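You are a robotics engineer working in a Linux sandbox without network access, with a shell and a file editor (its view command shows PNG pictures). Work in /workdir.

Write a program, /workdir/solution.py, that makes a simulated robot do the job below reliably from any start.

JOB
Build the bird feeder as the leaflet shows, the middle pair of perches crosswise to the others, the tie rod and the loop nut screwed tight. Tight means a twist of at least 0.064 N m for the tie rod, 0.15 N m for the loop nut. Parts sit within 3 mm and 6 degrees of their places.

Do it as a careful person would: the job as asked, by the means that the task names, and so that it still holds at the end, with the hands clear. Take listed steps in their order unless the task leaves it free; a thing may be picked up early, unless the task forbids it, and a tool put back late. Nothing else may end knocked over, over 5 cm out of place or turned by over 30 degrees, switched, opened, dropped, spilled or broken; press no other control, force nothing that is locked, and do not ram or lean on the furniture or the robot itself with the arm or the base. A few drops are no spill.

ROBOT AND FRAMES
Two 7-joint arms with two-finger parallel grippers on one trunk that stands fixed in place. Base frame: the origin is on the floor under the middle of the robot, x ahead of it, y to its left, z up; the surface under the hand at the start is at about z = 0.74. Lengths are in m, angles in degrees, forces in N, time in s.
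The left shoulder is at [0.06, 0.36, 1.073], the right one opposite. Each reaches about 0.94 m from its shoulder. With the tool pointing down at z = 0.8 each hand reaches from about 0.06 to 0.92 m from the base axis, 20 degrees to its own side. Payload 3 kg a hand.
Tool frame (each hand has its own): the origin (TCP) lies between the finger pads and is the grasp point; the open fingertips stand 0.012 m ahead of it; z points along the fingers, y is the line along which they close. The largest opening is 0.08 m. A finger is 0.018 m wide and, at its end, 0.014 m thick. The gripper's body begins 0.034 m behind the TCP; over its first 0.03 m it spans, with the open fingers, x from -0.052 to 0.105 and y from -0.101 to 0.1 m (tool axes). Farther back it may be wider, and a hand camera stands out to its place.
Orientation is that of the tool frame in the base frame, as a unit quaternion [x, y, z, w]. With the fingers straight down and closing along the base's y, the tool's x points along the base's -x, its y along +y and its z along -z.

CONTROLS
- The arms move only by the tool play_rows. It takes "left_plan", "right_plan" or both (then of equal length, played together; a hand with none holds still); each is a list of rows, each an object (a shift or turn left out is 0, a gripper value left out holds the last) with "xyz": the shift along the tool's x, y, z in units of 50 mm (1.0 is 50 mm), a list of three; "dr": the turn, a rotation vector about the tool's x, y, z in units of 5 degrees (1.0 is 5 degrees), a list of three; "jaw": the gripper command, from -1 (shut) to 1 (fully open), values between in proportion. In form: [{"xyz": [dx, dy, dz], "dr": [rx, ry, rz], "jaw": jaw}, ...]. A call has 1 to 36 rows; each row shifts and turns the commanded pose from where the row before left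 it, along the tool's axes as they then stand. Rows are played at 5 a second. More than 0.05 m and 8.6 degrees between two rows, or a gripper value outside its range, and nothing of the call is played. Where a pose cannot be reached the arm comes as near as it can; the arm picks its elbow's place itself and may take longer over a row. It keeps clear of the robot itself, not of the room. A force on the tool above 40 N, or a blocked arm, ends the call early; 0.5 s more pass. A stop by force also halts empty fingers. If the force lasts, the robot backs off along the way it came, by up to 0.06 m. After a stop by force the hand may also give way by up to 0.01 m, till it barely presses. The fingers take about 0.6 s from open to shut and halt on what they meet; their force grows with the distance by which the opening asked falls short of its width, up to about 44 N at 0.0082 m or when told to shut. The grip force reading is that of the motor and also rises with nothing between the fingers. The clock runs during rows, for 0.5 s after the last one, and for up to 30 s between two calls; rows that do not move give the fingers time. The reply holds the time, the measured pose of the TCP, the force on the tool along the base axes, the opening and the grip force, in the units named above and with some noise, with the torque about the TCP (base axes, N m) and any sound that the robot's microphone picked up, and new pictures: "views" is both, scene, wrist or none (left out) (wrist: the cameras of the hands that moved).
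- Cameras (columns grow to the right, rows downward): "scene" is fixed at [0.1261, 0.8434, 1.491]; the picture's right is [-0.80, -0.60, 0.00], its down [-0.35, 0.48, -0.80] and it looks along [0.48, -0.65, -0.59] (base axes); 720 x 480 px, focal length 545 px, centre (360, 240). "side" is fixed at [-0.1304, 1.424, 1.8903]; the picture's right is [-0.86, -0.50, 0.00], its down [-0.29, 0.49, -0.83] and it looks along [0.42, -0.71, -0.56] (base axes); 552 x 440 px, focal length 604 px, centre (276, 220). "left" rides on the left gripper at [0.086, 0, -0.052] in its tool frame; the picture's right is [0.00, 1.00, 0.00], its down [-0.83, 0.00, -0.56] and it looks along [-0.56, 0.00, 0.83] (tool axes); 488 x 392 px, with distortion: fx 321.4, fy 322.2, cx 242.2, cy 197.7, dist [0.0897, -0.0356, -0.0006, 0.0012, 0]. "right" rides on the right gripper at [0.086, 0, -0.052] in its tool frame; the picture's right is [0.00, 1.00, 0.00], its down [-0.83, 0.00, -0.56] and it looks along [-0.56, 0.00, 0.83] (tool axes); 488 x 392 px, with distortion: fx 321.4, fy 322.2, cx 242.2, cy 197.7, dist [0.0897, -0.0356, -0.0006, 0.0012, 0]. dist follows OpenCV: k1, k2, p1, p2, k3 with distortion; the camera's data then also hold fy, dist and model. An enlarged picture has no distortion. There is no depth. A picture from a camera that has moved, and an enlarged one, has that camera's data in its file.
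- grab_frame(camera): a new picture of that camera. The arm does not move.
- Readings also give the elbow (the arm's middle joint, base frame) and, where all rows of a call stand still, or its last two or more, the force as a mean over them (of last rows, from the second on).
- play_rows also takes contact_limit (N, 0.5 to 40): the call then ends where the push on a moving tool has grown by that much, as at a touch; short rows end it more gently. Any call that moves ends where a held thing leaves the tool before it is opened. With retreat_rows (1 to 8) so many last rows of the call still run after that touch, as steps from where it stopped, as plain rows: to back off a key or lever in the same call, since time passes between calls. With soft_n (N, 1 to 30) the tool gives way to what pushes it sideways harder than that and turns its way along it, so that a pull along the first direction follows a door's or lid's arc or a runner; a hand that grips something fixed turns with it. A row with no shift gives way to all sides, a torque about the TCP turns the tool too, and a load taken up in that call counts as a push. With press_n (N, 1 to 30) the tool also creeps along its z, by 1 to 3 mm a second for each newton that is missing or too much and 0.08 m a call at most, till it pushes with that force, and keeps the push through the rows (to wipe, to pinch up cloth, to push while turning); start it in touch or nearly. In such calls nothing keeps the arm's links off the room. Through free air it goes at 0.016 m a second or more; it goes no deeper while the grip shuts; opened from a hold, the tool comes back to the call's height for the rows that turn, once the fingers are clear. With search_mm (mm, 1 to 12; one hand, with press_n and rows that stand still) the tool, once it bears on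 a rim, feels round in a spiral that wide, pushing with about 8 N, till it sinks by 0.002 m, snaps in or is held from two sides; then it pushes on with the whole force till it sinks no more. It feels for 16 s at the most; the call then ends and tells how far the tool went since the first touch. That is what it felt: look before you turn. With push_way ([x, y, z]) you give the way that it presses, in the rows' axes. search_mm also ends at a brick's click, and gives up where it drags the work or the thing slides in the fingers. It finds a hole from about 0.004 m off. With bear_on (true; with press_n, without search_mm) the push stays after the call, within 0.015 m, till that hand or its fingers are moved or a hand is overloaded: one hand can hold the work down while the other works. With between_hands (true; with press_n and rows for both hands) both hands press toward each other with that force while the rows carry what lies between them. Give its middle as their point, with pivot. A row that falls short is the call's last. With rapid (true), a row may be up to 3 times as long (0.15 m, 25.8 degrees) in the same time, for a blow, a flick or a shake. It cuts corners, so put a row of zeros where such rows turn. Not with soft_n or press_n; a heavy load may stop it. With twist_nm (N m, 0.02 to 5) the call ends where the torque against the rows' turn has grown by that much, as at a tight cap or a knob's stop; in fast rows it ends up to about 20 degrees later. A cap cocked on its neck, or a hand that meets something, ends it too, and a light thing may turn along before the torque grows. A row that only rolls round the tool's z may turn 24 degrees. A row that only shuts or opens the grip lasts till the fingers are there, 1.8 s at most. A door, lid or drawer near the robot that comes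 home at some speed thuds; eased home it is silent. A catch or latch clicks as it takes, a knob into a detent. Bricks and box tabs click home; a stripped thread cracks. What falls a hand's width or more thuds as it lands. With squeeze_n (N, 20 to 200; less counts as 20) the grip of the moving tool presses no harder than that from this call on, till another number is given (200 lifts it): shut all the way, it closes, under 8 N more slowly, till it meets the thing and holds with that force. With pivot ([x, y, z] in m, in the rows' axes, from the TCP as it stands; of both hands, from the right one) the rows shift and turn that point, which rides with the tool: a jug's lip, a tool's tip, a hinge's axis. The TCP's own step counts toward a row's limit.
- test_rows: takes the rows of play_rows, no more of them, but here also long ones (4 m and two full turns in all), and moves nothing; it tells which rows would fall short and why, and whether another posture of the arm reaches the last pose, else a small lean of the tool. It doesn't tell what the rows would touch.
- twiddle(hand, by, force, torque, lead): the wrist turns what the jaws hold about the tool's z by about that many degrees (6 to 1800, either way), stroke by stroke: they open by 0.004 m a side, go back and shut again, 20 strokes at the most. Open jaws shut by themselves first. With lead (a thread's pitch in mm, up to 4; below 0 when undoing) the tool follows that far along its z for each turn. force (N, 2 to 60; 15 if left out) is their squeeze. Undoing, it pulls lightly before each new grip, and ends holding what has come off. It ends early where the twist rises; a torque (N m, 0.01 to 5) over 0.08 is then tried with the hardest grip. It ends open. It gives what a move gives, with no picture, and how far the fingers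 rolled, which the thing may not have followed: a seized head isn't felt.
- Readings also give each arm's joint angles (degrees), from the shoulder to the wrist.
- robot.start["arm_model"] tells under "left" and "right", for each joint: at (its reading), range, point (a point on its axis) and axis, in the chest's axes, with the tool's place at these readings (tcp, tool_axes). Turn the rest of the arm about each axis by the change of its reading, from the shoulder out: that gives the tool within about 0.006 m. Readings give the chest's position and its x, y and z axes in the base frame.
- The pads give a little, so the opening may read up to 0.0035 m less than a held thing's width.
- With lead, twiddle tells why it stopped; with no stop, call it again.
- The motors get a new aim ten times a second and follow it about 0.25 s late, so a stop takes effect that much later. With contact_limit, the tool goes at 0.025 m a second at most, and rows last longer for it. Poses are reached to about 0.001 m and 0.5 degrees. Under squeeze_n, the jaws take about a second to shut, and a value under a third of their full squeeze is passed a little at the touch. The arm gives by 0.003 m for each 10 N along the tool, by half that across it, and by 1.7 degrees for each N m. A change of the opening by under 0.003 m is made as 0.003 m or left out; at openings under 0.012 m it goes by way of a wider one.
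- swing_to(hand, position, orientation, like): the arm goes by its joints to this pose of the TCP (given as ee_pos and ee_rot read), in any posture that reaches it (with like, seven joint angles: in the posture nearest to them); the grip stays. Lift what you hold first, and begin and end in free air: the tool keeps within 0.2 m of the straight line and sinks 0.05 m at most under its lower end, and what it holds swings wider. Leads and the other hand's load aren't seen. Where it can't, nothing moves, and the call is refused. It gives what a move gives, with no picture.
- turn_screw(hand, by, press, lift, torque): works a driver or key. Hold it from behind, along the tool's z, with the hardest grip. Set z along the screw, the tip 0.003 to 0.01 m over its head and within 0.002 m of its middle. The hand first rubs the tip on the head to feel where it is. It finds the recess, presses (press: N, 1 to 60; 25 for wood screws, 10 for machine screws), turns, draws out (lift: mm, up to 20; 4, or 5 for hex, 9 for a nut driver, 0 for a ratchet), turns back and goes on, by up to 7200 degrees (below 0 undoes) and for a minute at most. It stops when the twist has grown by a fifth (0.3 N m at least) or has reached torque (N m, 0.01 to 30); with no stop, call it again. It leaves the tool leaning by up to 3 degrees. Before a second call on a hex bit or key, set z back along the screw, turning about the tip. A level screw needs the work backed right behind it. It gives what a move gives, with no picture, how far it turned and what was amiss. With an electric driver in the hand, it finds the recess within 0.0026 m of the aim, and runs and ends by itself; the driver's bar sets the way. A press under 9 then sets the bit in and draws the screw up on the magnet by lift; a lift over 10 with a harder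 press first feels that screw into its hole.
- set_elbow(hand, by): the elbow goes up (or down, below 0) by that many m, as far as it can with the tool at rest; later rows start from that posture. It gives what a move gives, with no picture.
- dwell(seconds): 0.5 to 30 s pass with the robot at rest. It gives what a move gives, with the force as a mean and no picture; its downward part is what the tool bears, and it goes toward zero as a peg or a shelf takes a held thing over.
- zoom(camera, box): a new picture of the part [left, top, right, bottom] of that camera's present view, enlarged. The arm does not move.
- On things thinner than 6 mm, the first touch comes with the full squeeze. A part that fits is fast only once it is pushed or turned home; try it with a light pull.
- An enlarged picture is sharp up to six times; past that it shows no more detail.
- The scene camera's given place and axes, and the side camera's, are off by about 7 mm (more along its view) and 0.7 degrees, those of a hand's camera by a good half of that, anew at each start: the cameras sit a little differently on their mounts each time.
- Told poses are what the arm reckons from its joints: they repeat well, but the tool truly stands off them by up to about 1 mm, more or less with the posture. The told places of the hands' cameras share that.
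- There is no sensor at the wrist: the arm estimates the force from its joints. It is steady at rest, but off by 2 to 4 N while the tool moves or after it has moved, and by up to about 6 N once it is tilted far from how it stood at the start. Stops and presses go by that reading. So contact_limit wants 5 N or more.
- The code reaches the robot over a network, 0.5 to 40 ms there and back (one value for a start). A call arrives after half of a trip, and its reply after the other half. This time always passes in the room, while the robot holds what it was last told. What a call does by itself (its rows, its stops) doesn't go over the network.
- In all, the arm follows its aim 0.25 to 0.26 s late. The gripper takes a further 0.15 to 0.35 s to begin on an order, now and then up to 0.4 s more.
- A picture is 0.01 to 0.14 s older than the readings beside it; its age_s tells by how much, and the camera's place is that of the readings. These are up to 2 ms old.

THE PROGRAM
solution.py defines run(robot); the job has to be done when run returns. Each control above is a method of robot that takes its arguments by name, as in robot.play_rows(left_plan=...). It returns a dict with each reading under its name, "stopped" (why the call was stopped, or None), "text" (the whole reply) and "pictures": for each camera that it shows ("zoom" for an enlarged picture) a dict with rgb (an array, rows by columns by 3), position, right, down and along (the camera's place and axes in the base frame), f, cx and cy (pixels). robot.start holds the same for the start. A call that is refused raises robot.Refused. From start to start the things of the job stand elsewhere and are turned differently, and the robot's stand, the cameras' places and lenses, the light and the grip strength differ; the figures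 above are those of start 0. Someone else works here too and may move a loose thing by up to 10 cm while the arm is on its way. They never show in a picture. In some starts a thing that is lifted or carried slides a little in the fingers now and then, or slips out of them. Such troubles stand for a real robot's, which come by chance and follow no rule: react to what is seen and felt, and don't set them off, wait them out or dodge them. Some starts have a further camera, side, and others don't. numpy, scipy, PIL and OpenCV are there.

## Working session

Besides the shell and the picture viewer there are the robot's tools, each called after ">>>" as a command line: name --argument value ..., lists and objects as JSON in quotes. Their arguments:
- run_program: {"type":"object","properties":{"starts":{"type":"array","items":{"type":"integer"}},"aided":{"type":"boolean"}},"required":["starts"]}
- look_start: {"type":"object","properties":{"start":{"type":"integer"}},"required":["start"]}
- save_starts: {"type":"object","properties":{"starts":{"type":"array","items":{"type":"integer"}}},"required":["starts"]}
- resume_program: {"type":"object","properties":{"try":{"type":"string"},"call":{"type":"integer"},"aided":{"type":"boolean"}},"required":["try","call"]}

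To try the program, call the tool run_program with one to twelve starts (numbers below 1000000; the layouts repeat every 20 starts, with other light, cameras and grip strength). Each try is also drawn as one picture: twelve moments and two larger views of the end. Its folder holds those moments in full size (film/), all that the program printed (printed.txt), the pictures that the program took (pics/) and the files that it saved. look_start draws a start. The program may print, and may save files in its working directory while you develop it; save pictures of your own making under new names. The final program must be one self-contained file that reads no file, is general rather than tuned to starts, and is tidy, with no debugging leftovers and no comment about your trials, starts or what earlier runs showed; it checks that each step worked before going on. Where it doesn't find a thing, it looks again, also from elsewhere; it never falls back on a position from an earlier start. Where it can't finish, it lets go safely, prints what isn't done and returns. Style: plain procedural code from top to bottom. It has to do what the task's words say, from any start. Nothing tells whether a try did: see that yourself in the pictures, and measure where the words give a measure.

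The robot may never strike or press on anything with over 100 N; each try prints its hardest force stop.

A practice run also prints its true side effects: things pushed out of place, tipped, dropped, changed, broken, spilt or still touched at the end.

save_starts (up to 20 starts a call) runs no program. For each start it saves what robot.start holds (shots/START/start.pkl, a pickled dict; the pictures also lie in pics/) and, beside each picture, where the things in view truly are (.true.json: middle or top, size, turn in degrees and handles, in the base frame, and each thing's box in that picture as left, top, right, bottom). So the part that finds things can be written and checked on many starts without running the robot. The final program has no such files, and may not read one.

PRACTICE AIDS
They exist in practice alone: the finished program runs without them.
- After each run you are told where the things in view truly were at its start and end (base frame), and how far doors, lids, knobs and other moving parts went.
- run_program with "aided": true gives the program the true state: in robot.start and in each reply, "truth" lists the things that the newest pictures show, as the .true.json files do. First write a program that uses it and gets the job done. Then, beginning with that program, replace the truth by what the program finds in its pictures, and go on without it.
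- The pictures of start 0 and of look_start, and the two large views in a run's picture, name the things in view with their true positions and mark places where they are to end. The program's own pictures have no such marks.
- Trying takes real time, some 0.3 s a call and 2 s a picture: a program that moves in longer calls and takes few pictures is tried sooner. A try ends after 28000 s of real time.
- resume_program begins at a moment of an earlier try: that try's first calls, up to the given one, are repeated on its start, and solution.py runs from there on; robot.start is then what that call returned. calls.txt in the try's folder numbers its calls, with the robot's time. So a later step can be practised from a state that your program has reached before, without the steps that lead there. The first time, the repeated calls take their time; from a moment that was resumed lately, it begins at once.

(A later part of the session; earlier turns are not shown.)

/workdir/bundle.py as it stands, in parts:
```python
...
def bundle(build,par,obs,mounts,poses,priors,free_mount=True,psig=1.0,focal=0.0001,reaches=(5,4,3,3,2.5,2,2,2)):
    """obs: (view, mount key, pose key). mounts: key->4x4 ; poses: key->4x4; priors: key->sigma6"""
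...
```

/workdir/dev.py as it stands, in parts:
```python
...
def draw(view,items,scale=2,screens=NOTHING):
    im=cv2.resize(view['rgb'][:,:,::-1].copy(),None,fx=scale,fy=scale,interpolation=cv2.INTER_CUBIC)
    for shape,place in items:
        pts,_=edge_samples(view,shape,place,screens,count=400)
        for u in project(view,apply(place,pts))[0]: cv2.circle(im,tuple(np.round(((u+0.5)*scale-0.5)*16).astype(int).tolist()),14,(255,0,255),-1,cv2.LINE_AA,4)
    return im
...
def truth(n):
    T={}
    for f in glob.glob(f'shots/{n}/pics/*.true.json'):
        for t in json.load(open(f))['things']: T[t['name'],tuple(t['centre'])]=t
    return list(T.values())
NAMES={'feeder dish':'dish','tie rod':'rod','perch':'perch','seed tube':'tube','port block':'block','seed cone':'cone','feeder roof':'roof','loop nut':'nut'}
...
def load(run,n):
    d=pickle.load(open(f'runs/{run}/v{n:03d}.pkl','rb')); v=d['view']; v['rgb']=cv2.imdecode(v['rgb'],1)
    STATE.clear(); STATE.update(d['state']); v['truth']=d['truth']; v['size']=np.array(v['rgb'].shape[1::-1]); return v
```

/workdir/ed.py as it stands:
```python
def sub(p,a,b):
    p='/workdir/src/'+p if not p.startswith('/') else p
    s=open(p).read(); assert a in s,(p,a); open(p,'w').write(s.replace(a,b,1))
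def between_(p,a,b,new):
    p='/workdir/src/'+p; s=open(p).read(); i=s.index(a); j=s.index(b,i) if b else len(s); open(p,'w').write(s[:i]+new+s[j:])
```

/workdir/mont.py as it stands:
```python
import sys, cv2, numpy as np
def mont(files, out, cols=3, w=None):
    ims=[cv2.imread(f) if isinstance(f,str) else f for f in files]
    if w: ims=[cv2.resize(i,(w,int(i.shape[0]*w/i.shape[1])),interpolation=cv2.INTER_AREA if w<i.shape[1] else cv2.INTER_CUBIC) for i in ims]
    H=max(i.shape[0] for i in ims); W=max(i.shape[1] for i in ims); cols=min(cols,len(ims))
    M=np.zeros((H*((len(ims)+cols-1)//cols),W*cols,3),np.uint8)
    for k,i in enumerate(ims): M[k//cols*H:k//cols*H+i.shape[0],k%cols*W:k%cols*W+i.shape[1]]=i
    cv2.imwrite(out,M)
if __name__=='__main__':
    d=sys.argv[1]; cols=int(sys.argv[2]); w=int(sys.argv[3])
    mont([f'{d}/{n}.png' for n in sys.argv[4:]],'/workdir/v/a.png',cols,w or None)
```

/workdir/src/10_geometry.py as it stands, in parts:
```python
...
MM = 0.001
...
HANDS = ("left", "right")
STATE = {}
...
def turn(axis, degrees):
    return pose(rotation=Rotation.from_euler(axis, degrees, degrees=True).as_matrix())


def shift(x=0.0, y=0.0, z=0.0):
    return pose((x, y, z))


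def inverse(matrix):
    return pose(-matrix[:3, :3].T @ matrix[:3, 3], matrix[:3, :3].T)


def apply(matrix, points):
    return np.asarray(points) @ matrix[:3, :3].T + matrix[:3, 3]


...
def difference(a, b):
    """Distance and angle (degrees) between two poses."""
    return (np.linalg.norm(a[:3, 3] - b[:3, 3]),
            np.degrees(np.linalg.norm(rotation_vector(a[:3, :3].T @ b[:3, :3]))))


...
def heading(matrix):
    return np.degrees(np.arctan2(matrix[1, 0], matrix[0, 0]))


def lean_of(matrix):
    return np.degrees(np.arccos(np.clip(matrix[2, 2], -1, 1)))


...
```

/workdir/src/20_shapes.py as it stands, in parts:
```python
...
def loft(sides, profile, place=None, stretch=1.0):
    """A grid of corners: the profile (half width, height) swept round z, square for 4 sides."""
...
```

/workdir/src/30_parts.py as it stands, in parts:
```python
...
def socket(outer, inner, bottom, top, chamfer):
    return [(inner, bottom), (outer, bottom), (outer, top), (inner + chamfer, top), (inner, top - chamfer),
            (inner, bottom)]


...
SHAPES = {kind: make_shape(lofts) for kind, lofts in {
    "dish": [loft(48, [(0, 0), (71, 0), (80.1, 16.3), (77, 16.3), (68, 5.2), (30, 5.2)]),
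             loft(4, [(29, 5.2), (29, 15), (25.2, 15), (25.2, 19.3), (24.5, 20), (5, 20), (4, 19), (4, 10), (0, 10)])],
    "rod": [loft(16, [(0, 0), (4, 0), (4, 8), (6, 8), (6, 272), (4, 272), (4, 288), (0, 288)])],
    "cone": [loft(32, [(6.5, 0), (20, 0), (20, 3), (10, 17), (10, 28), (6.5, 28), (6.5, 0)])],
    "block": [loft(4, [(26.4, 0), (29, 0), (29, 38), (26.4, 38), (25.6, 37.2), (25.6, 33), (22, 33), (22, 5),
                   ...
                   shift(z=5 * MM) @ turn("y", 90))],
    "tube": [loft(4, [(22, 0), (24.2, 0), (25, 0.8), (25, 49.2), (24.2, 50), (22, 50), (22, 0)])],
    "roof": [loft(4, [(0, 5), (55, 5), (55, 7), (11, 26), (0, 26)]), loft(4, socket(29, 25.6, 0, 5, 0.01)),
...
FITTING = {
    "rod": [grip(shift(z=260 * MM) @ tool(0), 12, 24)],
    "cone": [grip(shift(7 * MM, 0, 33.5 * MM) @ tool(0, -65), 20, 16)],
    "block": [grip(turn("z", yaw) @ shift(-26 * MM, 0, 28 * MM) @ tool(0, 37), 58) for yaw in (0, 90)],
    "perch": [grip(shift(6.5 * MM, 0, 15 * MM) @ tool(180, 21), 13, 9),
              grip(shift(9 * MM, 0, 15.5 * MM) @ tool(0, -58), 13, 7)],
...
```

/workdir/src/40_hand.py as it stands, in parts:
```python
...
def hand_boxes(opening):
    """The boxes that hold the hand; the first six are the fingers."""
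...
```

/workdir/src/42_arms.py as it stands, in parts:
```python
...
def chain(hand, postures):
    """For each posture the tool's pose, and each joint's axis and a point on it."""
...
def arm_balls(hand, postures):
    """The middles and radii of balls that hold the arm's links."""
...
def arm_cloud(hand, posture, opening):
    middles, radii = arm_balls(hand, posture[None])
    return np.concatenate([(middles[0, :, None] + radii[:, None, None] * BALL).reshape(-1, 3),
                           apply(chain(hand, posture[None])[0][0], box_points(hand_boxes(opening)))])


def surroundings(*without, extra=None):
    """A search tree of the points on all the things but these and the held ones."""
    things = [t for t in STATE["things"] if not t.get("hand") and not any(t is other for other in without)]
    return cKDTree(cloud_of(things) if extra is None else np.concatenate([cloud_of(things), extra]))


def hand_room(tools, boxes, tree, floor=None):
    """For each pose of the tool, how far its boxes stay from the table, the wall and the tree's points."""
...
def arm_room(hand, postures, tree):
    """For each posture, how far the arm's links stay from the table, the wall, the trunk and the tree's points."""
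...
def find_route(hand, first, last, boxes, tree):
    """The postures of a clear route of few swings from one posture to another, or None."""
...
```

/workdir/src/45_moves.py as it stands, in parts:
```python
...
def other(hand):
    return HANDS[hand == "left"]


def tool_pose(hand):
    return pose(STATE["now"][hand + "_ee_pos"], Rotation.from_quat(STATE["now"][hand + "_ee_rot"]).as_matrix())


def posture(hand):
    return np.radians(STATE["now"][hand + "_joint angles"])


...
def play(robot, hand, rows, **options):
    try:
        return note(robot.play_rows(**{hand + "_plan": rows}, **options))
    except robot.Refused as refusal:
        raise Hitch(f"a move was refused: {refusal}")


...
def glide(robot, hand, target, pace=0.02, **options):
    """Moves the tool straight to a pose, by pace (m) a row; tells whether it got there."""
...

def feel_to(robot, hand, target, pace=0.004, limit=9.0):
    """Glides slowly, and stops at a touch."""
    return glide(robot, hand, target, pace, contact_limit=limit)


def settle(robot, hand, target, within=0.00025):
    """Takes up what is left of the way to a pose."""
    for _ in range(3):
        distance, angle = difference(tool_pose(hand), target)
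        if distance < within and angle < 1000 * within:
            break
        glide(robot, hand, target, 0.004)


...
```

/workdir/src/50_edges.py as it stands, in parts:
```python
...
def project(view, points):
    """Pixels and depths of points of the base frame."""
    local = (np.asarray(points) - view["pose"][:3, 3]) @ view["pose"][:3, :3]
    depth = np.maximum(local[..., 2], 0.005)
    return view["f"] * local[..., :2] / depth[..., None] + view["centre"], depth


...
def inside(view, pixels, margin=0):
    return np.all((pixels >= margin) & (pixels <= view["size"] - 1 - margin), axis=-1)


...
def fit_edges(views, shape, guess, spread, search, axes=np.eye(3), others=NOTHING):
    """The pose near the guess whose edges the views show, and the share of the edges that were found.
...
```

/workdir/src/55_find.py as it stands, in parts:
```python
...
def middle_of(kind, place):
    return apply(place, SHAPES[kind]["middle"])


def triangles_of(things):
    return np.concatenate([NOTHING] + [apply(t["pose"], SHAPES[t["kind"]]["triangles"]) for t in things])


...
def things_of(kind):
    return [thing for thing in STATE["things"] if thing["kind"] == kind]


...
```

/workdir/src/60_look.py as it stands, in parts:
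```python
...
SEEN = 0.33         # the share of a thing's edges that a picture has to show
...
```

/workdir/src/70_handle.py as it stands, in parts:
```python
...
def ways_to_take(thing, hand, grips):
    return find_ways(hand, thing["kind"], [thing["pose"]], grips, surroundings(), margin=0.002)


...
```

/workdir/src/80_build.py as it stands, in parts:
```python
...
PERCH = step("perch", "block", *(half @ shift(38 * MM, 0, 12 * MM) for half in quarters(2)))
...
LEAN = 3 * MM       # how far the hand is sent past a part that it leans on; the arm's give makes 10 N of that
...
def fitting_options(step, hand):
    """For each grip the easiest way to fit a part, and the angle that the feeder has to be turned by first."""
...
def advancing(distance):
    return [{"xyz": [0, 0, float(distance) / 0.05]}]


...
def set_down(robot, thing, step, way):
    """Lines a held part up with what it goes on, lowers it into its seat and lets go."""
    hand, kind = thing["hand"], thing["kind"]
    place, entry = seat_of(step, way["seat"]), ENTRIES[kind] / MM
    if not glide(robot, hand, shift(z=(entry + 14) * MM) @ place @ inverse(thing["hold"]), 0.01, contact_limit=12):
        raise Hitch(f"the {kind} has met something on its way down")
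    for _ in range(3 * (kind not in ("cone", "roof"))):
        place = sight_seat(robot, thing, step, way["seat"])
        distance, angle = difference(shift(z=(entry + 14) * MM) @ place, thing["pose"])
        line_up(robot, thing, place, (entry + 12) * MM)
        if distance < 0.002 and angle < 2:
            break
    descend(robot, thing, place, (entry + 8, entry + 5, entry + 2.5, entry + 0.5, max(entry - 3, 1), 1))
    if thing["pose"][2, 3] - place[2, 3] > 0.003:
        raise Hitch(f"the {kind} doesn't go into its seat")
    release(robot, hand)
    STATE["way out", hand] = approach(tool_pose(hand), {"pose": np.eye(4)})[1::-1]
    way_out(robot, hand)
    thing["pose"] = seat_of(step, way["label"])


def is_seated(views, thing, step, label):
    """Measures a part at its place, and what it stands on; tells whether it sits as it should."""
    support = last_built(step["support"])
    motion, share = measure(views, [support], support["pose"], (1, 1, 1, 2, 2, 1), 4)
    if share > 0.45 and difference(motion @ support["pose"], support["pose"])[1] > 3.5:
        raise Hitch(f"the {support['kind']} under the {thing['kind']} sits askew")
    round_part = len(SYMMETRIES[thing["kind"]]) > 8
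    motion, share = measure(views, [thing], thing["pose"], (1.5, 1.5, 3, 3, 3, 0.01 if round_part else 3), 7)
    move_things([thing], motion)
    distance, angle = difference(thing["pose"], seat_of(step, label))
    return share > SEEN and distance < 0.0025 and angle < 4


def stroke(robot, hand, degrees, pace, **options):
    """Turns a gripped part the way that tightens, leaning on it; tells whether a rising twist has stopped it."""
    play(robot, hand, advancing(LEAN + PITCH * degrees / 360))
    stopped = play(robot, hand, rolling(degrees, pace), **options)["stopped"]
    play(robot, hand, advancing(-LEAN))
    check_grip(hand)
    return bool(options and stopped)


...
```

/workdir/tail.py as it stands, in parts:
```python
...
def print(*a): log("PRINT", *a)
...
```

View /workdir/v/a.png

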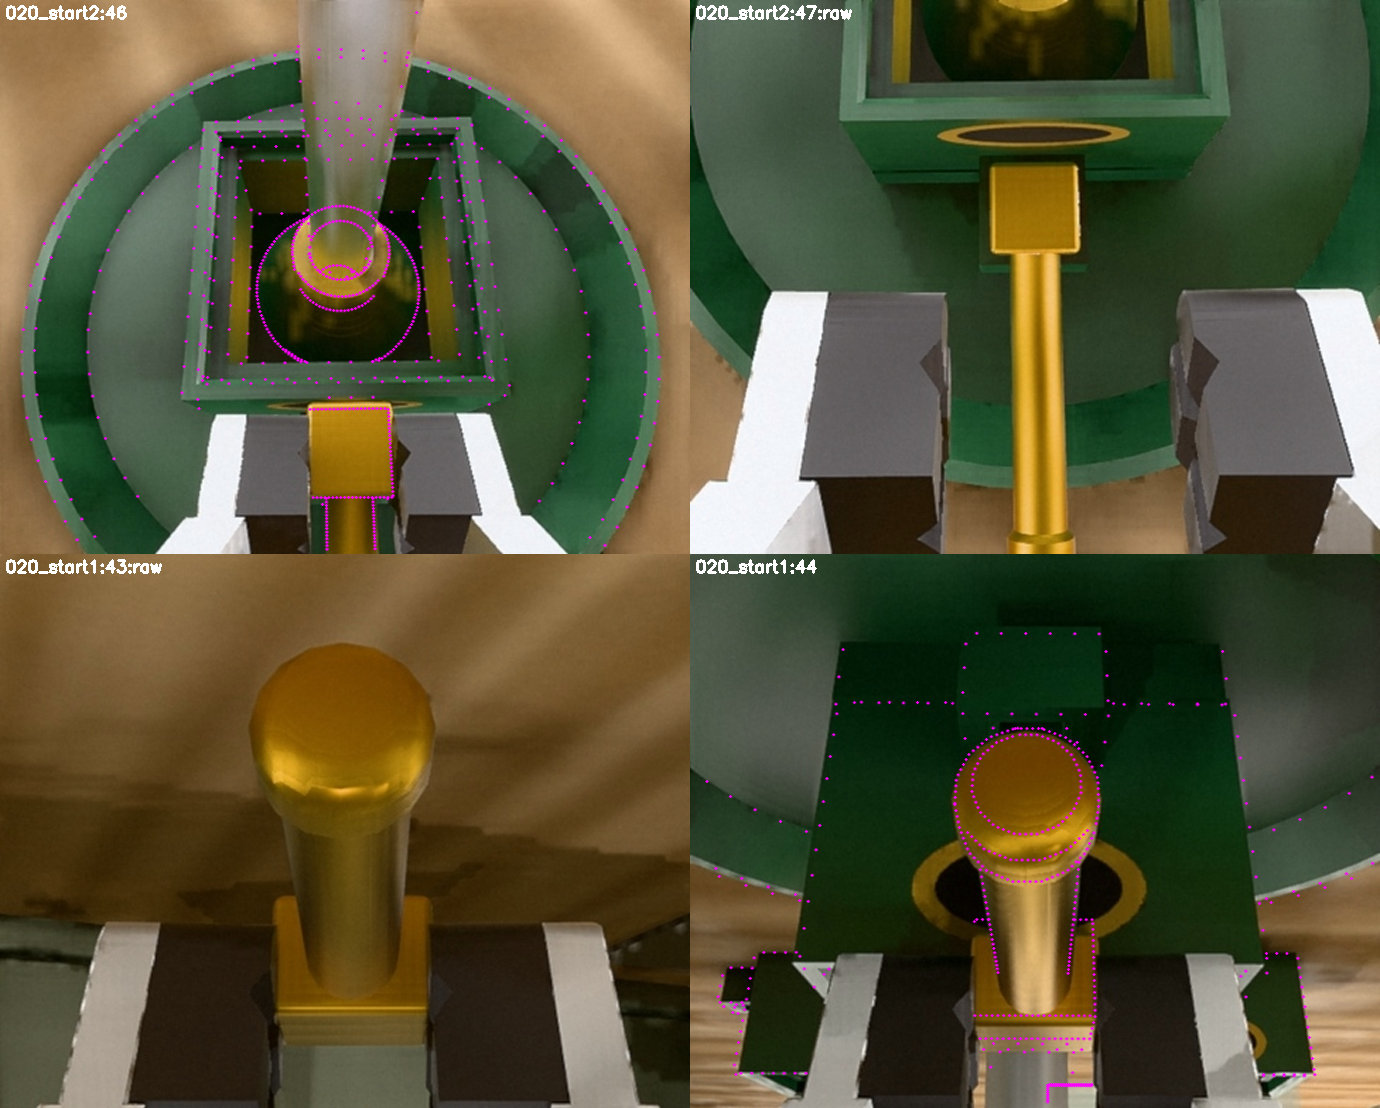

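```bash
cd /workdir && cat bundle.py t12.py; python3 - <<'E'
import json,glob
T=json.load(open(glob.glob('/workdir/shots/0/pics/*scene.true.json')[0]))['things']
seen=set()
for t in T:
    if t['name'] not in seen: seen.add(t['name']); print(t)
E
```

```text
from dev import *
def locate(shape,pts,dirs):
    a=shape['ends'][:,0]; d=shape['ends'][:,1]-a; L=np.maximum((d*d).sum(1),1e-16)
    t=np.clip(((pts[:,None]-a)*d).sum(2)/L,0,1); dist=np.linalg.norm(pts[:,None]-a-t[...,None]*d,axis=2)+(L<1e-14)
    i=dist.argmin(1); return i,t[np.arange(len(pts)),i]
def bundle(build,par,obs,mounts,poses,priors,free_mount=True,psig=1.0,focal=0.0001,reaches=(5,4,3,3,2.5,2,2,2)):
    """obs: (view, mount key, pose key). mounts: key->4x4 ; poses: key->4x4; priors: key->sigma6"""
    names=list(par); p0=np.array([par[n] for n in names],float); p=p0.copy(); mk=list(mounts); pk=list(poses)
    N=len(p)+7*len(mk)+6*len(pk); x=np.zeros(N); M0=dict(mounts); P0=dict(poses)
    sig=np.r_[[psig]*len(p),np.tile(np.r_[.004,.004,.008,[.008]*3,focal] if free_mount else [1e-6]*7,len(mk)),np.concatenate([np.r_[priors[k][:3],np.radians(priors[k][3:])] for k in pk])]
    for reach in reaches:
        p=p0+x[:len(p)]; shape=make_shape(build(**dict(zip(names,p)))); dends=[]
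        for j in range(len(p)):
            q=p.copy(); q[j]+=0.01; dends.append((make_shape(build(**dict(zip(names,q))))['ends']-shape['ends'])/0.01)
        H=np.diag(1/sig**2); g=-x/sig**2; shares=[]
        for v,m,k in obs:
            im=len(p)+7*mk.index(m); ip=len(p)+7*len(mk)+6*pk.index(k)
            mounts[m]=M0[m]@twist(x[im:im+6]); v['pose']=v['told']@mounts[m]; v.setdefault('f0',v['f']); v['f']=v['f0']*(1+x[im+6])
            P=poses[k]=pose(P0[k][:3,3]+x[ip:ip+3],twist(x[ip:ip+6])[:3,:3]@P0[k][:3,:3])
            pts,dirs=edge_samples(v,shape,P,v.get('others',NOTHING))
            if len(pts)<12: continue
            px,nr=edge_normals(v,P,pts,dirs); off,st=match_edges(v,px,nr,reach); S=edge_slopes(v,P,pts,nr)
            w=np.sqrt(st/(1+(off/(0.4*reach))**2)*40/max(len(pts),150))/0.6; J=np.zeros((len(pts),N)); J[:,ip:ip+6]=S
            A=v['pose'][:3,:3]; W=apply(P,pts); J[:,im:im+3]=-S[:,:3]@A; J[:,im+3:im+6]=-np.cross(W-v['pose'][:3,3],S[:,:3])@A; J[:,im+6]=((px-v['centre'])*nr).sum(1)
            i,t=locate(shape,pts,dirs)
            for j,de in enumerate(dends): J[:,j]=(((de[i,0]*(1-t[:,None])+de[i,1]*t[:,None])@P[:3,:3].T)*S[:,:3]).sum(1)
            J*=w[:,None]; H+=J.T@J; g+=J.T@(off*w); shares.append(np.mean((np.abs(off)<1.2)&(st>0.2)))
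        x+=np.linalg.solve(H,g)
    sd=np.sqrt(np.diag(np.linalg.inv(H)))
    print('share',np.mean(shares).round(3),' '.join(f'{n}={p0[j]+x[j]:.2f}±{sd[j]:.2f}' for j,n in enumerate(names)))
    return shape,x[len(p):len(p)+7*len(mk)].reshape(-1,7),dict(zip(names,p0+x[:len(p)]))
from bundle import *
def build(R,h,Ri,Rf,zf,b1,z1,b2,z2,hole):
    return [loft(48, [(0, 0), (70, 0), (R, h), (Ri, h), (Rf, zf), (30, zf)]),
             loft(4, [(b1, zf), (b1, z1), (b2, z1), (b2, z2-.8), (b2-.8, z2), (hole+1, z2), (hole, z2-1), (hole, 10), (0, 10)])]
par=dict(R=79,h=14,Ri=77,Rf=69,zf=3,b1=29,z1=15,b2=25,z2=20,hole=4.4)
obs=[];mounts={};poses={};pri={}
for s in (0,2,8,10):
    st=pickle.load(open(f'runs/015_start{s}/cp_survey.pkl','rb'))[0]
    for n in range(9,19):
        v=load(f'015_start{s}',n); obs.append((v,(s,v['hand']),s)); mounts[s,v['hand']]=st['mount',v['hand']]
        t=[t for t in v['truth'] if t['name']=='feeder dish'][0]; poses[s]=shift(*t['centre'][:2],TABLE)@turn('z',t['yaw']); pri[s]=(.001,.001,.0005,.05,.05,1)
for n in (9,10,11,12):
    v=load('015_start6',n); obs.append((v,(6,'right'),6)); mounts[6,'right']=shift(.0013,-.001,.014); poses[6]=shift(.614,.254,TABLE)@turn('z',1); pri[6]=(.001,.001,.0005,.05,.05,1)
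shape,x,par=bundle(build,par,obs,mounts,poses,pri,focal=float(sys.argv[1]))
for (k,m),xx in zip(mounts.items(),x): print(k,(m[:3,3]*1000).round(1),np.degrees(rotation_vector(m[:3,:3])).round(2),xx[6].round(4))
for k,P in poses.items(): print(k,P[:3,3],heading(P))
mont([draw(obs[i][0],[(shape,poses[obs[i][2]])],1) for i in (1,2,14,33)],'v/a.png',2,680)
pickle.dump(mounts,open('v/mounts015.pkl','wb'))
{'name': 'feeder dish', 'centre': [0.595, 0.028, 0.75], 'size': [0.158, 0.154, 0.02], 'yaw': 173.0, 'tilt': 0, 'foot_top_z': [0.74, 0.76], 'box': [367, 237, 440, 286]}
{'name': 'seed cone', 'centre': [0.492, 0.382, 0.754], 'size': [0.04, 0.038, 0.028], 'yaw': 149.0, 'tilt': 0, 'foot_top_z': [0.74, 0.768], 'box': [330, 377, 354, 403]}
{'name': 'port block', 'centre': [0.38, 0.133, 0.759], 'size': [0.094, 0.058, 0.038], 'yaw': -79.0, 'tilt': 0, 'foot_top_z': [0.74, 0.778], 'box': [450, 306, 491, 353]}
{'name': 'perch', 'centre': [0.73, -0.099, 0.746], 'size': [0.059, 0.014, 0.021], 'yaw': 173.0, 'tilt': 13, 'foot_top_z': [0.729, 0.763], 'box': [374, 206, 395, 223]}
{'name': 'seed tube', 'centre': [0.38, 0.28, 0.765], 'size': [0.05, 0.05, 0.05], 'yaw': 109.0, 'tilt': 0, 'foot_top_z': [0.74, 0.79], 'box': [413, 353, 450, 400]}
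{'name': 'feeder roof', 'centre': [0.448, -0.159, 0.76], 'size': [0.11, 0.11, 0.04], 'yaw': -12.0, 'tilt': 0, 'foot_top_z': [0.74, 0.78], 'box': [467, 226, 535, 267]}
{'name': 'tie rod', 'centre': [0.652, -0.361, 0.888], 'size': [0.012, 0.012, 0.288], 'yaw': -91.0, 'tilt': 0, 'foot_top_z': [0.744, 1.032], 'box': [462, 79, 478, 167]}
```

```bash
cd /workdir && cat > t15.py <<'E'
# t15.py kind run.. : fit a part's dimensions to the saved close views
from bundle import *
def arc(r,z,rr,a0,a1,n=4): return [(r-rr+rr*np.cos(a),z+rr*np.sin(a)) for a in np.radians(np.linspace(a0,a1,n+1))]
B={'perch':(lambda hw,hl,hh,br,bz,k0,kr,L,rr,r0,pw,pl:[loft(4,[(0,-pl),(pw,-pl),(pw,0)]),loft(4,[(pw,0),(hw,0),(hw,hh),(0,hh)],None,hl/hw),
      loft(20,[(br,hl),(br,k0)]+arc(kr,k0+r0,r0,-60,0,2)+arc(kr,L-rr,rr,0,90)+[(0,L)],shift(z=bz*MM)@turn('y',90))],
      dict(hw=6.5,hl=6.5,hh=10,br=3.8,bz=5,k0=46,kr=4.7,L=52.3,rr=1.6,r0=1.0,pw=4,pl=11)),
 'rod':(lambda r,rt,sh,top,rb:[loft(24,[(0,0),(rb,0),(rb,8),(r,8),(r,sh),(rt,sh),(rt,top),(0,top)])],dict(r=6,rt=4,sh=272,top=288,rb=4)),
 'cone':(lambda ri,R,h1,r,h2,H:[loft(32,[(ri,0),(R,0),(R,h1),(r,h2),(r,H),(ri,H),(ri,0)])],dict(ri=6.5,R=20,h1=3,r=10,h2=17,H=28)),
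 'block':(lambda o,H,c,i1,z1,i2,so,si,sh,sx:[loft(4,[(c,0),(o,0),(o,H),(c,H),(i1,H-.8),(i1,z1),(i2,z1),(i2,5),(i1,5),(i1,.8),(c,0)])]+[loft(4,socket(so,si,0,sh,1),shift(s*sx*MM)) for s in(1,-1)],dict(o=29,H=38,c=26.4,i1=25.6,z1=33,i2=22,so=9,si=4.4,sh=12,sx=38)),
 'tube':(lambda i,o,c,H:[loft(4,[(i,0),(o-c,0),(o,c),(o,H-c),(o-c,H),(i,H),(i,0)])],dict(i=22,o=25,c=.8,H=50)),
 'roof':(lambda z0,W,z1,w,z2,so,r,H,ri:[loft(4,[(0,z0),(W,z0),(W,z1),(w,z2),(0,z2)]),loft(4,socket(so,25.6,0,z0,.01)),loft(24,[(r,z2),(r,H),(ri,H),(ri,z2)])],dict(z0=5,W=55,z1=7,w=11,z2=26,so=29,r=10.5,H=40,ri=6.3)),
 'nut':(lambda R,h,r2,h2,rr,wr,zc:[loft(24,[(0,12),(4,12),(4,.8),(4.8,0),(R,0),(R,h),(r2,h2),(0,h2)]),loft(24,[(rr+wr*np.cos(a),wr*np.sin(a)) for a in np.linspace(0,2*np.pi,13)],shift(z=zc*MM)@turn('x',90))],dict(R=11,h=16,r2=8,h2=18.5,rr=12.5,wr=2.8,zc=30.5))}
kind=sys.argv[1]; build,par=B[kind]; obs=[];mounts={};poses={};pri={}
for run in sys.argv[2:]:
    for f in sorted(glob.glob(f'runs/{run}/v*.pkl')):
        n=int(f[-7:-4])
        if n<19: continue
        v=load(run,n); mounts[run,v['hand']]=STATE['mount',v['hand']]
        for t in things_of(kind):
            px,d=project(v,apply(t['pose'],SHAPES[kind]['cloud'][::5]))
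            if inside(v,px).mean()<(0.08 if kind=='rod' else 0.5) or d.min()>0.2: continue
            o=triangles_of(x for x in STATE['things'] if x is not t)
            P,sh=fit_edges([v],SHAPES[kind],t['pose'],(.002,.002,.002,2,2,2),.005,others=o)
            if sh<0.45: continue
            c=[x for x in v['truth'] if NAMES.get(x['name'])==kind]; m=middle_of(kind,P); key=(run,n,id(t)); pr=(.002,.002,.002,2,2,2)
            if c:
                x=min(c,key=lambda x:np.linalg.norm(m-x['centre']))
                if np.linalg.norm(m-x['centre'])>.006: continue
                P=shift(*(np.array(x['centre'])-m))@P; pr=(.0006,.0006,.0005,.7,.7,1); key=(run,tuple(x['centre']),t.get('hand') and n)
            if key not in poses: poses[key]=P; pri[key]=pr
            obs.append(({**v,'others':o},(run,v['hand']),key))
print(len(obs),'views',len(poses),'poses')
import bundle as bb
shape,x,par=bundle(build,par,obs,mounts,poses,pri,free_mount='tight',reaches=(8,6,4,3,2.5,2,2))
print('mount changes',(x[:,:3]*1000).round(1).tolist())
idx=np.argsort([-o[0]['f']/project(o[0],poses[o[2]][:3,3])[1] for o in obs])[[0,1,len(obs)//4,len(obs)//2]]
mont([draw(obs[i][0],[(shape,poses[obs[i][2]])],1,obs[i][0]['others']) for i in idx],'v/a.png',2,680)
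E
sed -i 's/np.r_\[.004,.004,.008,\[.008\]\*3,focal\] if free_mount/np.r_[.0005,.0005,.001,[.002]*3,focal] if free_mount=="tight" else np.r_[.004,.004,.008,[.008]*3,focal] if free_mount/' bundle.py
R="020_start1 020_start2 020_start8 020_start9"; for k in rod cone block perch; do echo $k; python3 t15.py $k $R; done
```

```text
rod
53 views 29 poses
share 0.737 r=5.96±0.01 rt=3.93±0.01 sh=271.77±0.25 top=287.17±0.24 rb=3.85±0.30
mount changes [[-0.4, -0.2, 1.2], [-0.0, 0.1, 0.4], [0.7, -0.2, 1.6], [0.5, -0.2, -0.7], [0.3, 0.0, 1.3], [0.4, -0.4, 1.3], [0.0, 0.1, 0.5], [0.0, -0.4, 0.1]]
cone
28 views 16 poses
share 0.738 ri=6.68±0.02 R=20.21±0.03 h1=1.93±0.07 r=10.06±0.03 h2=18.16±0.28 H=27.90±0.08
mount changes [[0.2, -0.1, 0.1], [0.4, 0.1, -1.4], [0.5, 0.0, 0.4], [0.1, -0.2, 0.0], [0.0, 0.0, 0.0], [-0.2, 0.1, 0.1], [0.0, 0.0, 0.0], [-0.2, -0.1, -0.0]]
block
23 views 19 poses
share 0.895 o=29.06±0.06 H=38.07±0.09 c=26.52±0.07 i1=25.42±0.06 z1=33.23±0.10 i2=21.92±0.06 so=9.05±0.02 si=4.40±0.05 sh=12.04±0.03 sx=38.09±0.13
mount changes [[0.1, 0.2, 0.4], [0.5, -0.2, -0.1], [0.4, -0.2, 0.0], [0.4, 0.2, 0.3], [0.0, 0.0, 0.0], [-0.1, 0.2, 0.2], [-0.2, -0.1, -0.5], [0.0, 0.0, 0.0]]
perch
14 views 12 poses
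share 0.798 hw=6.56±0.03 hl=6.60±0.03 hh=9.51±0.11 br=3.91±0.02 bz=4.55±0.17 k0=45.91±0.15 kr=4.91±0.04 L=51.69±0.27 rr=1.47±0.44 r0=1.42±0.17 pw=4.00±1.00 pl=11.00±1.00
mount changes [[0.0, 0.0, 1.3], [0.0, 0.0, 0.0], [-0.1, 0.4, 1.5], [0.0, 0.0, 0.0], [0.0, 0.0, 0.0], [0.0, 0.0, 0.0], [0.0, 0.0, 0.0], [0.0, 0.0, 0.0]]
```

View /workdir/v/a.png

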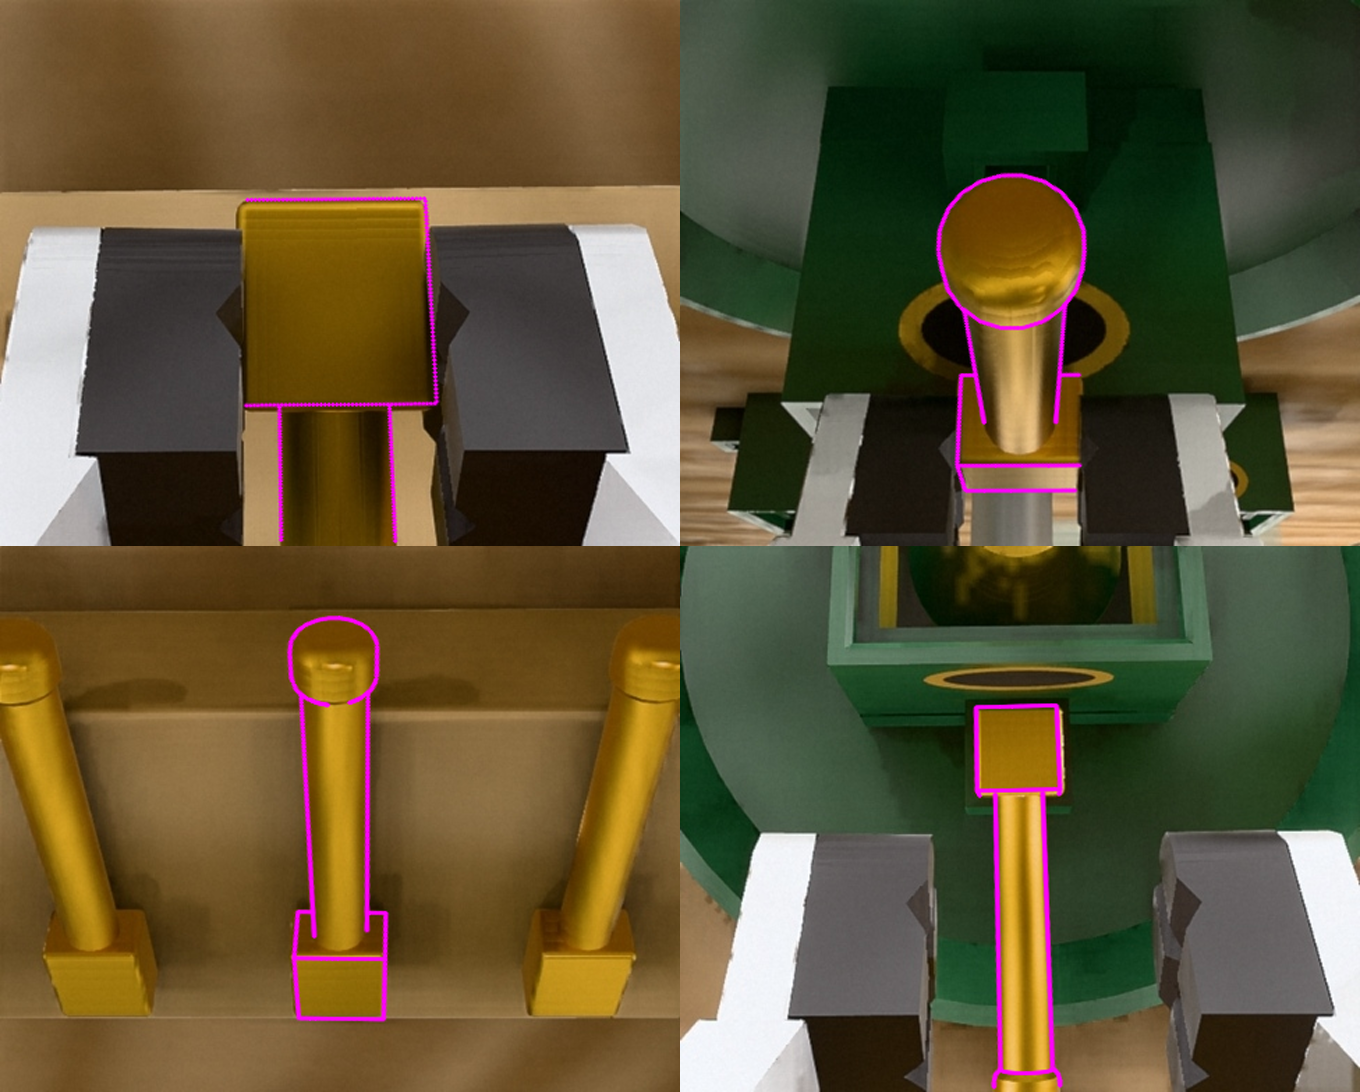

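```bash
cd /workdir && cat > /tmp/p2.py <<'E'
import sys; sys.path.insert(0,'/workdir')
from ed import *
between_('30_parts.py','    "rod": [loft(16','    "tube": [loft','''    "rod": [loft(24, [(0, 0), (4, 0), (4, 8), (5.96, 8), (5.96, 271.9), (3.94, 271.9), (3.94, 287.5), (0, 287.5)])],
    "cone": [loft(32, [(6.7, 0), (20.2, 0), (20.2, 2), (10.05, 18), (10.05, 28), (6.7, 28), (6.7, 0)])],
    "block": [loft(4, [(26.5, 0), (29, 0), (29, 38), (26.5, 38), (25.4, 37.1), (25.4, 33), (22, 33), (22, 5),
                       (25.4, 5), (25.4, 0.9), (26.5, 0)])]
             + [loft(4, socket(9, 4.4, 0, 12, 1), shift(side * 38 * MM)) for side in (1, -1)],
    "perch": [loft(4, [(0, -11), (4, -11), (4, 0), (6.55, 0), (6.55, 9.6), (0, 9.6)]),
              loft(20, [(3.92, 6.5), (3.92, 45.9), (4.7, 46.6), (4.92, 47.3), (4.92, 50.3), (4.8, 50.9), (4.5, 51.4),
                        (4, 51.7), (3.4, 51.8), (0, 51.8)], shift(z=4.6 * MM) @ turn("y", 90))],
''')
between_('45_moves.py','def feel_to(','def settle(','''def feel_to(robot, hand, target, pace=0.004, limit=9.0):
    """Glides slowly, and stops at a touch; the force is only an estimate, so the touch has to repeat."""
    last = None
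    for _ in range(5):
        if glide(robot, hand, target, pace, contact_limit=limit):
            return True
        if last is not None and difference(last, tool_pose(hand))[0] < 0.0012:
            break
        last = tool_pose(hand)
    return False


''')
sub('80_build.py','''    play(robot, hand, advancing(-LEAN))
''','''    if not stopped:
        play(robot, hand, advancing(-LEAN))
''')
sub('80_build.py','''if not glide(robot, hand, shift(z=(entry + 14) * MM) @ place @ inverse(thing["hold"]), 0.01, contact_limit=12):''','''if not feel_to(robot, hand, shift(z=(entry + 14) * MM) @ place @ inverse(thing["hold"]), 0.01, 12.0):''')
sub('80_build.py','max(entry - 3, 1), 1))','max(entry - 3, 1), 0))')
sub('80_build.py','return share > SEEN and distance < 0.0025 and angle < 4','return share > SEEN and distance < 0.0025 and angle < (6 if thing["kind"] == "perch" else 4)')
E
python3 /tmp/p2.py
cat > t16.py <<'E'
from dev import *
s,_,_=pickle.load(open(f'runs/020_start8/cp_fail.pkl','rb')); STATE.clear(); STATE.update(s)
for t in STATE['things']: print(t['kind'],t['pose'][:3,3].round(3),round(lean_of(t['pose'])),round(heading(t['pose'])),round(t.get('score',0),2),t.get('built'))
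for h in HANDS: print(h,tool_pose(h)[:3,3],np.degrees(posture(h)).round(),np.degrees(STATE['home',h]).round())
th=min(things_of('perch'),key=lambda t:np.linalg.norm(t['pose'][:2,3]-(.373,-.103)))
t0=time.time()
for h in HANDS:
    print(h,[(round(w['cost'],2),FITTING['perch'].index(w['grip']) if w['grip'] is FITTING['perch'][0] else 1,w['angle']) for w in fitting_options(PERCH,h)],time.time()-t0)
    for w in ways_to_take(th,h,FITTING['perch']):
        print('  take',w['grip'] is FITTING['perch'][0],round(w['cost'],2),np.degrees(w['posture']).round())
        boxes=hand_boxes(w['grip']['opening']); tree=surroundings(extra=arm_cloud(other(h),STATE['home',other(h)],.08))
        print('   rooms',arm_room(h,np.array([posture(h),w['posture']]),tree),hand_room(chain(h,np.array([posture(h),w['posture']]))[0],boxes,tree))
        r=find_route(h,posture(h),w['posture'],boxes,tree); print('   route',r and len(r),time.time()-t0)
E
python3 t16.py; tail -22 runs/020_start8/log.txt | grep -A1 File | grep -v File | grep -v '^--' | cut -c1-120
```

```text
leaflet [0.727 0.273 0.75 ] 2 -1 0.77 None
rack [ 0.686 -0.303  0.74 ] 0 90 0.69 None
rod [0.538 0.007 0.75 ] 0 80 0.69 True
dish [0.537 0.007 0.74 ] 0 80 0.65 True
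block [0.639 0.235 0.74 ] 0 112 0.67 None
perch [ 0.683 -0.184  0.762] 2 179 0.58 None
perch [ 0.693 -0.116  0.752] 13 -172 0.57 None
perch [ 0.686 -0.147  0.762] 2 -180 0.72 None
tube [0.588 0.337 0.741] 0 76 0.82 None
tube [0.478 0.41  0.741] 0 8 0.94 None
tube [0.445 0.25  0.741] 0 28 0.93 None
block [0.355 0.032 0.74 ] 0 101 0.5 None
roof [ 0.499 -0.176  0.74 ] 0 84 0.84 None
perch [ 0.613 -0.224  0.752] 13 -175 0.58 None
perch [ 0.688 -0.107  0.752] 13 177 0.63 None
block [ 0.812 -0.733  0.769] 90 -45 0.41 None
perch [ 0.499 -0.45   0.752] 13 6 0.55 None
nut [ 0.328 -0.361  0.755] 105 118 0.79 None
cone [0.538 0.008 0.761] 0 80 0.81 True
block [0.537 0.007 0.755] 0 80 0.57 True
perch [ 0.363 -0.123  0.752] 13 63 0.66 None
left [0.33   0.58   1.1704] [-13. -42. -20. 140. -13.  80. -26.] [-13. -42. -20. 140. -13.  81. -26.]
right [ 0.3306 -0.5795  1.1696] [-13. -41. -20. 139. -13.  81. -26.] [-13. -41. -20. 139. -13.  80. -26.]
left [(np.float64(1.04), 0, 0), (np.float64(0.8), 1, 0)] 0.12244915962219238
  take True 0.98 [  38.   22.   14.  129.   62.   29. -121.]
   rooms [0.025 0.025] [0.025  0.0122]
   route None 0.3499467372894287
right [(np.float64(1.11), 0, 0), (np.float64(0.9), 1, 0)] 0.4766263961791992
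  take True 1.09 [ -13.   32.   57.  129.  -37.   74. -172.]
   rooms [0.025 0.025] [0.025  0.0122]
   route 1 0.5316298007965088
    hand = next(filter(held_by, HANDS), None) or fetch(robot, step)
    if take(robot, thing, way):
    if not reach_for(robot, thing, way):
    travel(robot, hand, way["posture"])
    swing_there(robot, hand, goal)
    raise Hitch(f"the {hand} arm finds no clear way")
```

```bash
cd /workdir && cat >> t16.py <<'E'
h='left'; w=ways_to_take(th,h,FITTING['perch'])[0]; boxes=hand_boxes(w['grip']['opening']); tree=surroundings(extra=arm_cloud(other(h),STATE['home',other(h)],.08))
_s=swing_is_clear; cnt=[0]
def swing_is_clear(hand,first,last,boxes,tree):
    r=_s(hand,first,last,boxes,tree); P=first+np.linspace(0,1,30)[:,None]*(last-first); T=chain(hand,P)[0]
    line=T[0,:3,3]+np.linspace(0,1,30)[:,None]*(T[-1,:3,3]-T[0,:3,3]); cnt[0]+=1
    if cnt[0]<25: print(r,T[0,:3,3].round(2),T[-1,:3,3].round(2),'dev',np.linalg.norm(T[:,:3,3]-line,axis=1).max().round(2),'sink',(T[[0,-1],2,3].min()-T[:,2,3].min()).round(2),'arm',arm_room(hand,P,tree).min().round(3),'hand',hand_room(T,boxes,tree).min().round(3))
    return r
print(find_route(h,posture(h),w['posture'],boxes,tree),cnt); T=chain(h,w['posture'][None])[0][0]; print(T.round(2)); print(arm_balls(h,w['posture'][None])[0].round(2))
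E
python3 t16.py | tail -46
```

```text
dish [0.537 0.007 0.74 ] 0 80 0.65 True
block [0.639 0.235 0.74 ] 0 112 0.67 None
perch [ 0.683 -0.184  0.762] 2 179 0.58 None
perch [ 0.693 -0.116  0.752] 13 -172 0.57 None
perch [ 0.686 -0.147  0.762] 2 -180 0.72 None
tube [0.588 0.337 0.741] 0 76 0.82 None
tube [0.478 0.41  0.741] 0 8 0.94 None
tube [0.445 0.25  0.741] 0 28 0.93 None
block [0.355 0.032 0.74 ] 0 101 0.5 None
roof [ 0.499 -0.176  0.74 ] 0 84 0.84 None
perch [ 0.613 -0.224  0.752] 13 -175 0.58 None
perch [ 0.688 -0.107  0.752] 13 177 0.63 None
block [ 0.812 -0.733  0.769] 90 -45 0.41 None
perch [ 0.499 -0.45   0.752] 13 6 0.55 None
nut [ 0.328 -0.361  0.755] 105 118 0.79 None
cone [0.538 0.008 0.761] 0 80 0.81 True
block [0.537 0.007 0.755] 0 80 0.57 True
perch [ 0.363 -0.123  0.752] 13 63 0.66 None
left [0.33   0.58   1.1704] [-13. -42. -20. 140. -13.  80. -26.] [-13. -42. -20. 140. -13.  81. -26.]
right [ 0.3306 -0.5795  1.1696] [-13. -41. -20. 139. -13.  81. -26.] [-13. -41. -20. 139. -13.  80. -26.]
left [(np.float64(1.04), 0, 0), (np.float64(0.8), 1, 0)] 0.133087158203125
  take True 0.98 [  38.   22.   14.  129.   62.   29. -121.]
   rooms [0.025 0.025] [0.025  0.0122]
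   route None 0.3851354122161865
right [(np.float64(1.11), 0, 0), (np.float64(0.9), 1, 0)] 0.5265452861785889
  take True 1.09 [ -13.   32.   57.  129.  -37.   74. -172.]
   rooms [0.025 0.025] [0.025  0.0122]
   route 1 0.5841898918151855
[array([ 0.4948, -0.3382,  0.2919,  2.8798,  1.1279,  0.736 , -2.1811]), array([ 0.6672,  0.3906,  0.2456,  2.2477,  1.0842,  0.5019, -2.1187])] [0]
[[ 0.37  0.9  -0.25  0.38]
 [ 0.74 -0.45 -0.5  -0.1 ]
 [-0.56  0.   -0.83  0.84]
 [ 0.    0.    0.    1.  ]]
[[[ 0.11  0.32  1.22]
  [ 0.15  0.29  1.37]
  [ 0.2   0.22  1.33]
  [ 0.41 -0.02  0.98]
  [ 0.43  0.01  1.03]
  [ 0.33  0.06  1.01]
  [ 0.35 -0.05  1.07]
  [ 0.31  0.09  1.11]
  [ 0.32  0.01  1.16]
  [ 0.34  0.    1.04]
  [ 0.29  0.09  1.22]
  [ 0.27  0.13  1.29]
  [ 0.25  0.16  1.35]]]
```

```bash
cd /workdir && python3 - <<'E'
from dev import *
for n in range(20):
    T=truth(n); rod=[t for t in T if t['name']=='tie rod'][0]
    odd=[(t['name'],t['centre'],t['yaw'],t['tilt']) for t in T if t['tilt'] not in (0,2,13) or (t['name']=='perch' and t['tilt']==0)]
    print(n,len(T),sum(t['tilt']==2 for t in T),odd, rod['centre'] if odd else '')
E
ls shots/10/pics
```

```text
0 16 5 [] 
1 16 5 [] 
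2 16 4 [] 
3 16 4 [] 
4 16 5 [] 
5 16 4 [] 
6 16 5 [] 
7 16 5 [] 
8 16 3 [('perch', [0.592, -0.227, 0.75], -177.0, 180)] [0.685, -0.303, 0.888]
9 16 4 [] 
10 16 4 [('perch', [0.745, -0.164, 0.757], -141.0, 15)] [0.758, -0.325, 0.888]
11 16 4 [] 
12 16 5 [] 
13 16 4 [] 
14 16 5 [] 
15 16 2 [] 
16 16 5 [] 
17 16 5 [] 
18 16 2 [('perch', [0.55, -0.129, 0.75], -174.0, 180)] [0.647, -0.361, 0.888]
19 16 4 [] 
000_left.json
000_left.png
000_left.true.json
000_right.json
000_right.png
000_right.true.json
000_scene.json
000_scene.png
000_scene.true.json
000_side.json
000_side.png
000_side.true.json
```

```bash
cd /workdir && python3 - <<'E'
from dev import *
for t in truth(10):
    if t['name'] in('perch','tie rod'): print(t['centre'],t['yaw'],t['tilt'],t['box'])
ims=[]
for n in (10,18):
    im=cv2.imread(f'shots/{n}/pics/000_right.png'); ims.append(cv2.resize(im,None,fx=1.4,fy=1.4,interpolation=cv2.INTER_CUBIC))
cv2.imwrite('v/a.png',np.hstack(ims))
E
```

```text
[0.624, -0.005, 0.746] 156.0 13 [51, 158, 73, 202]
[0.707, -0.125, 0.761] -177.0 2 [-6, 238, 5, 253]
[0.745, -0.164, 0.757] -141.0 15 [-6, 253, -2, 264]Traceback (most recent call last):
  File "<stdin>", line 3, in <module>
KeyError: 'box'
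```

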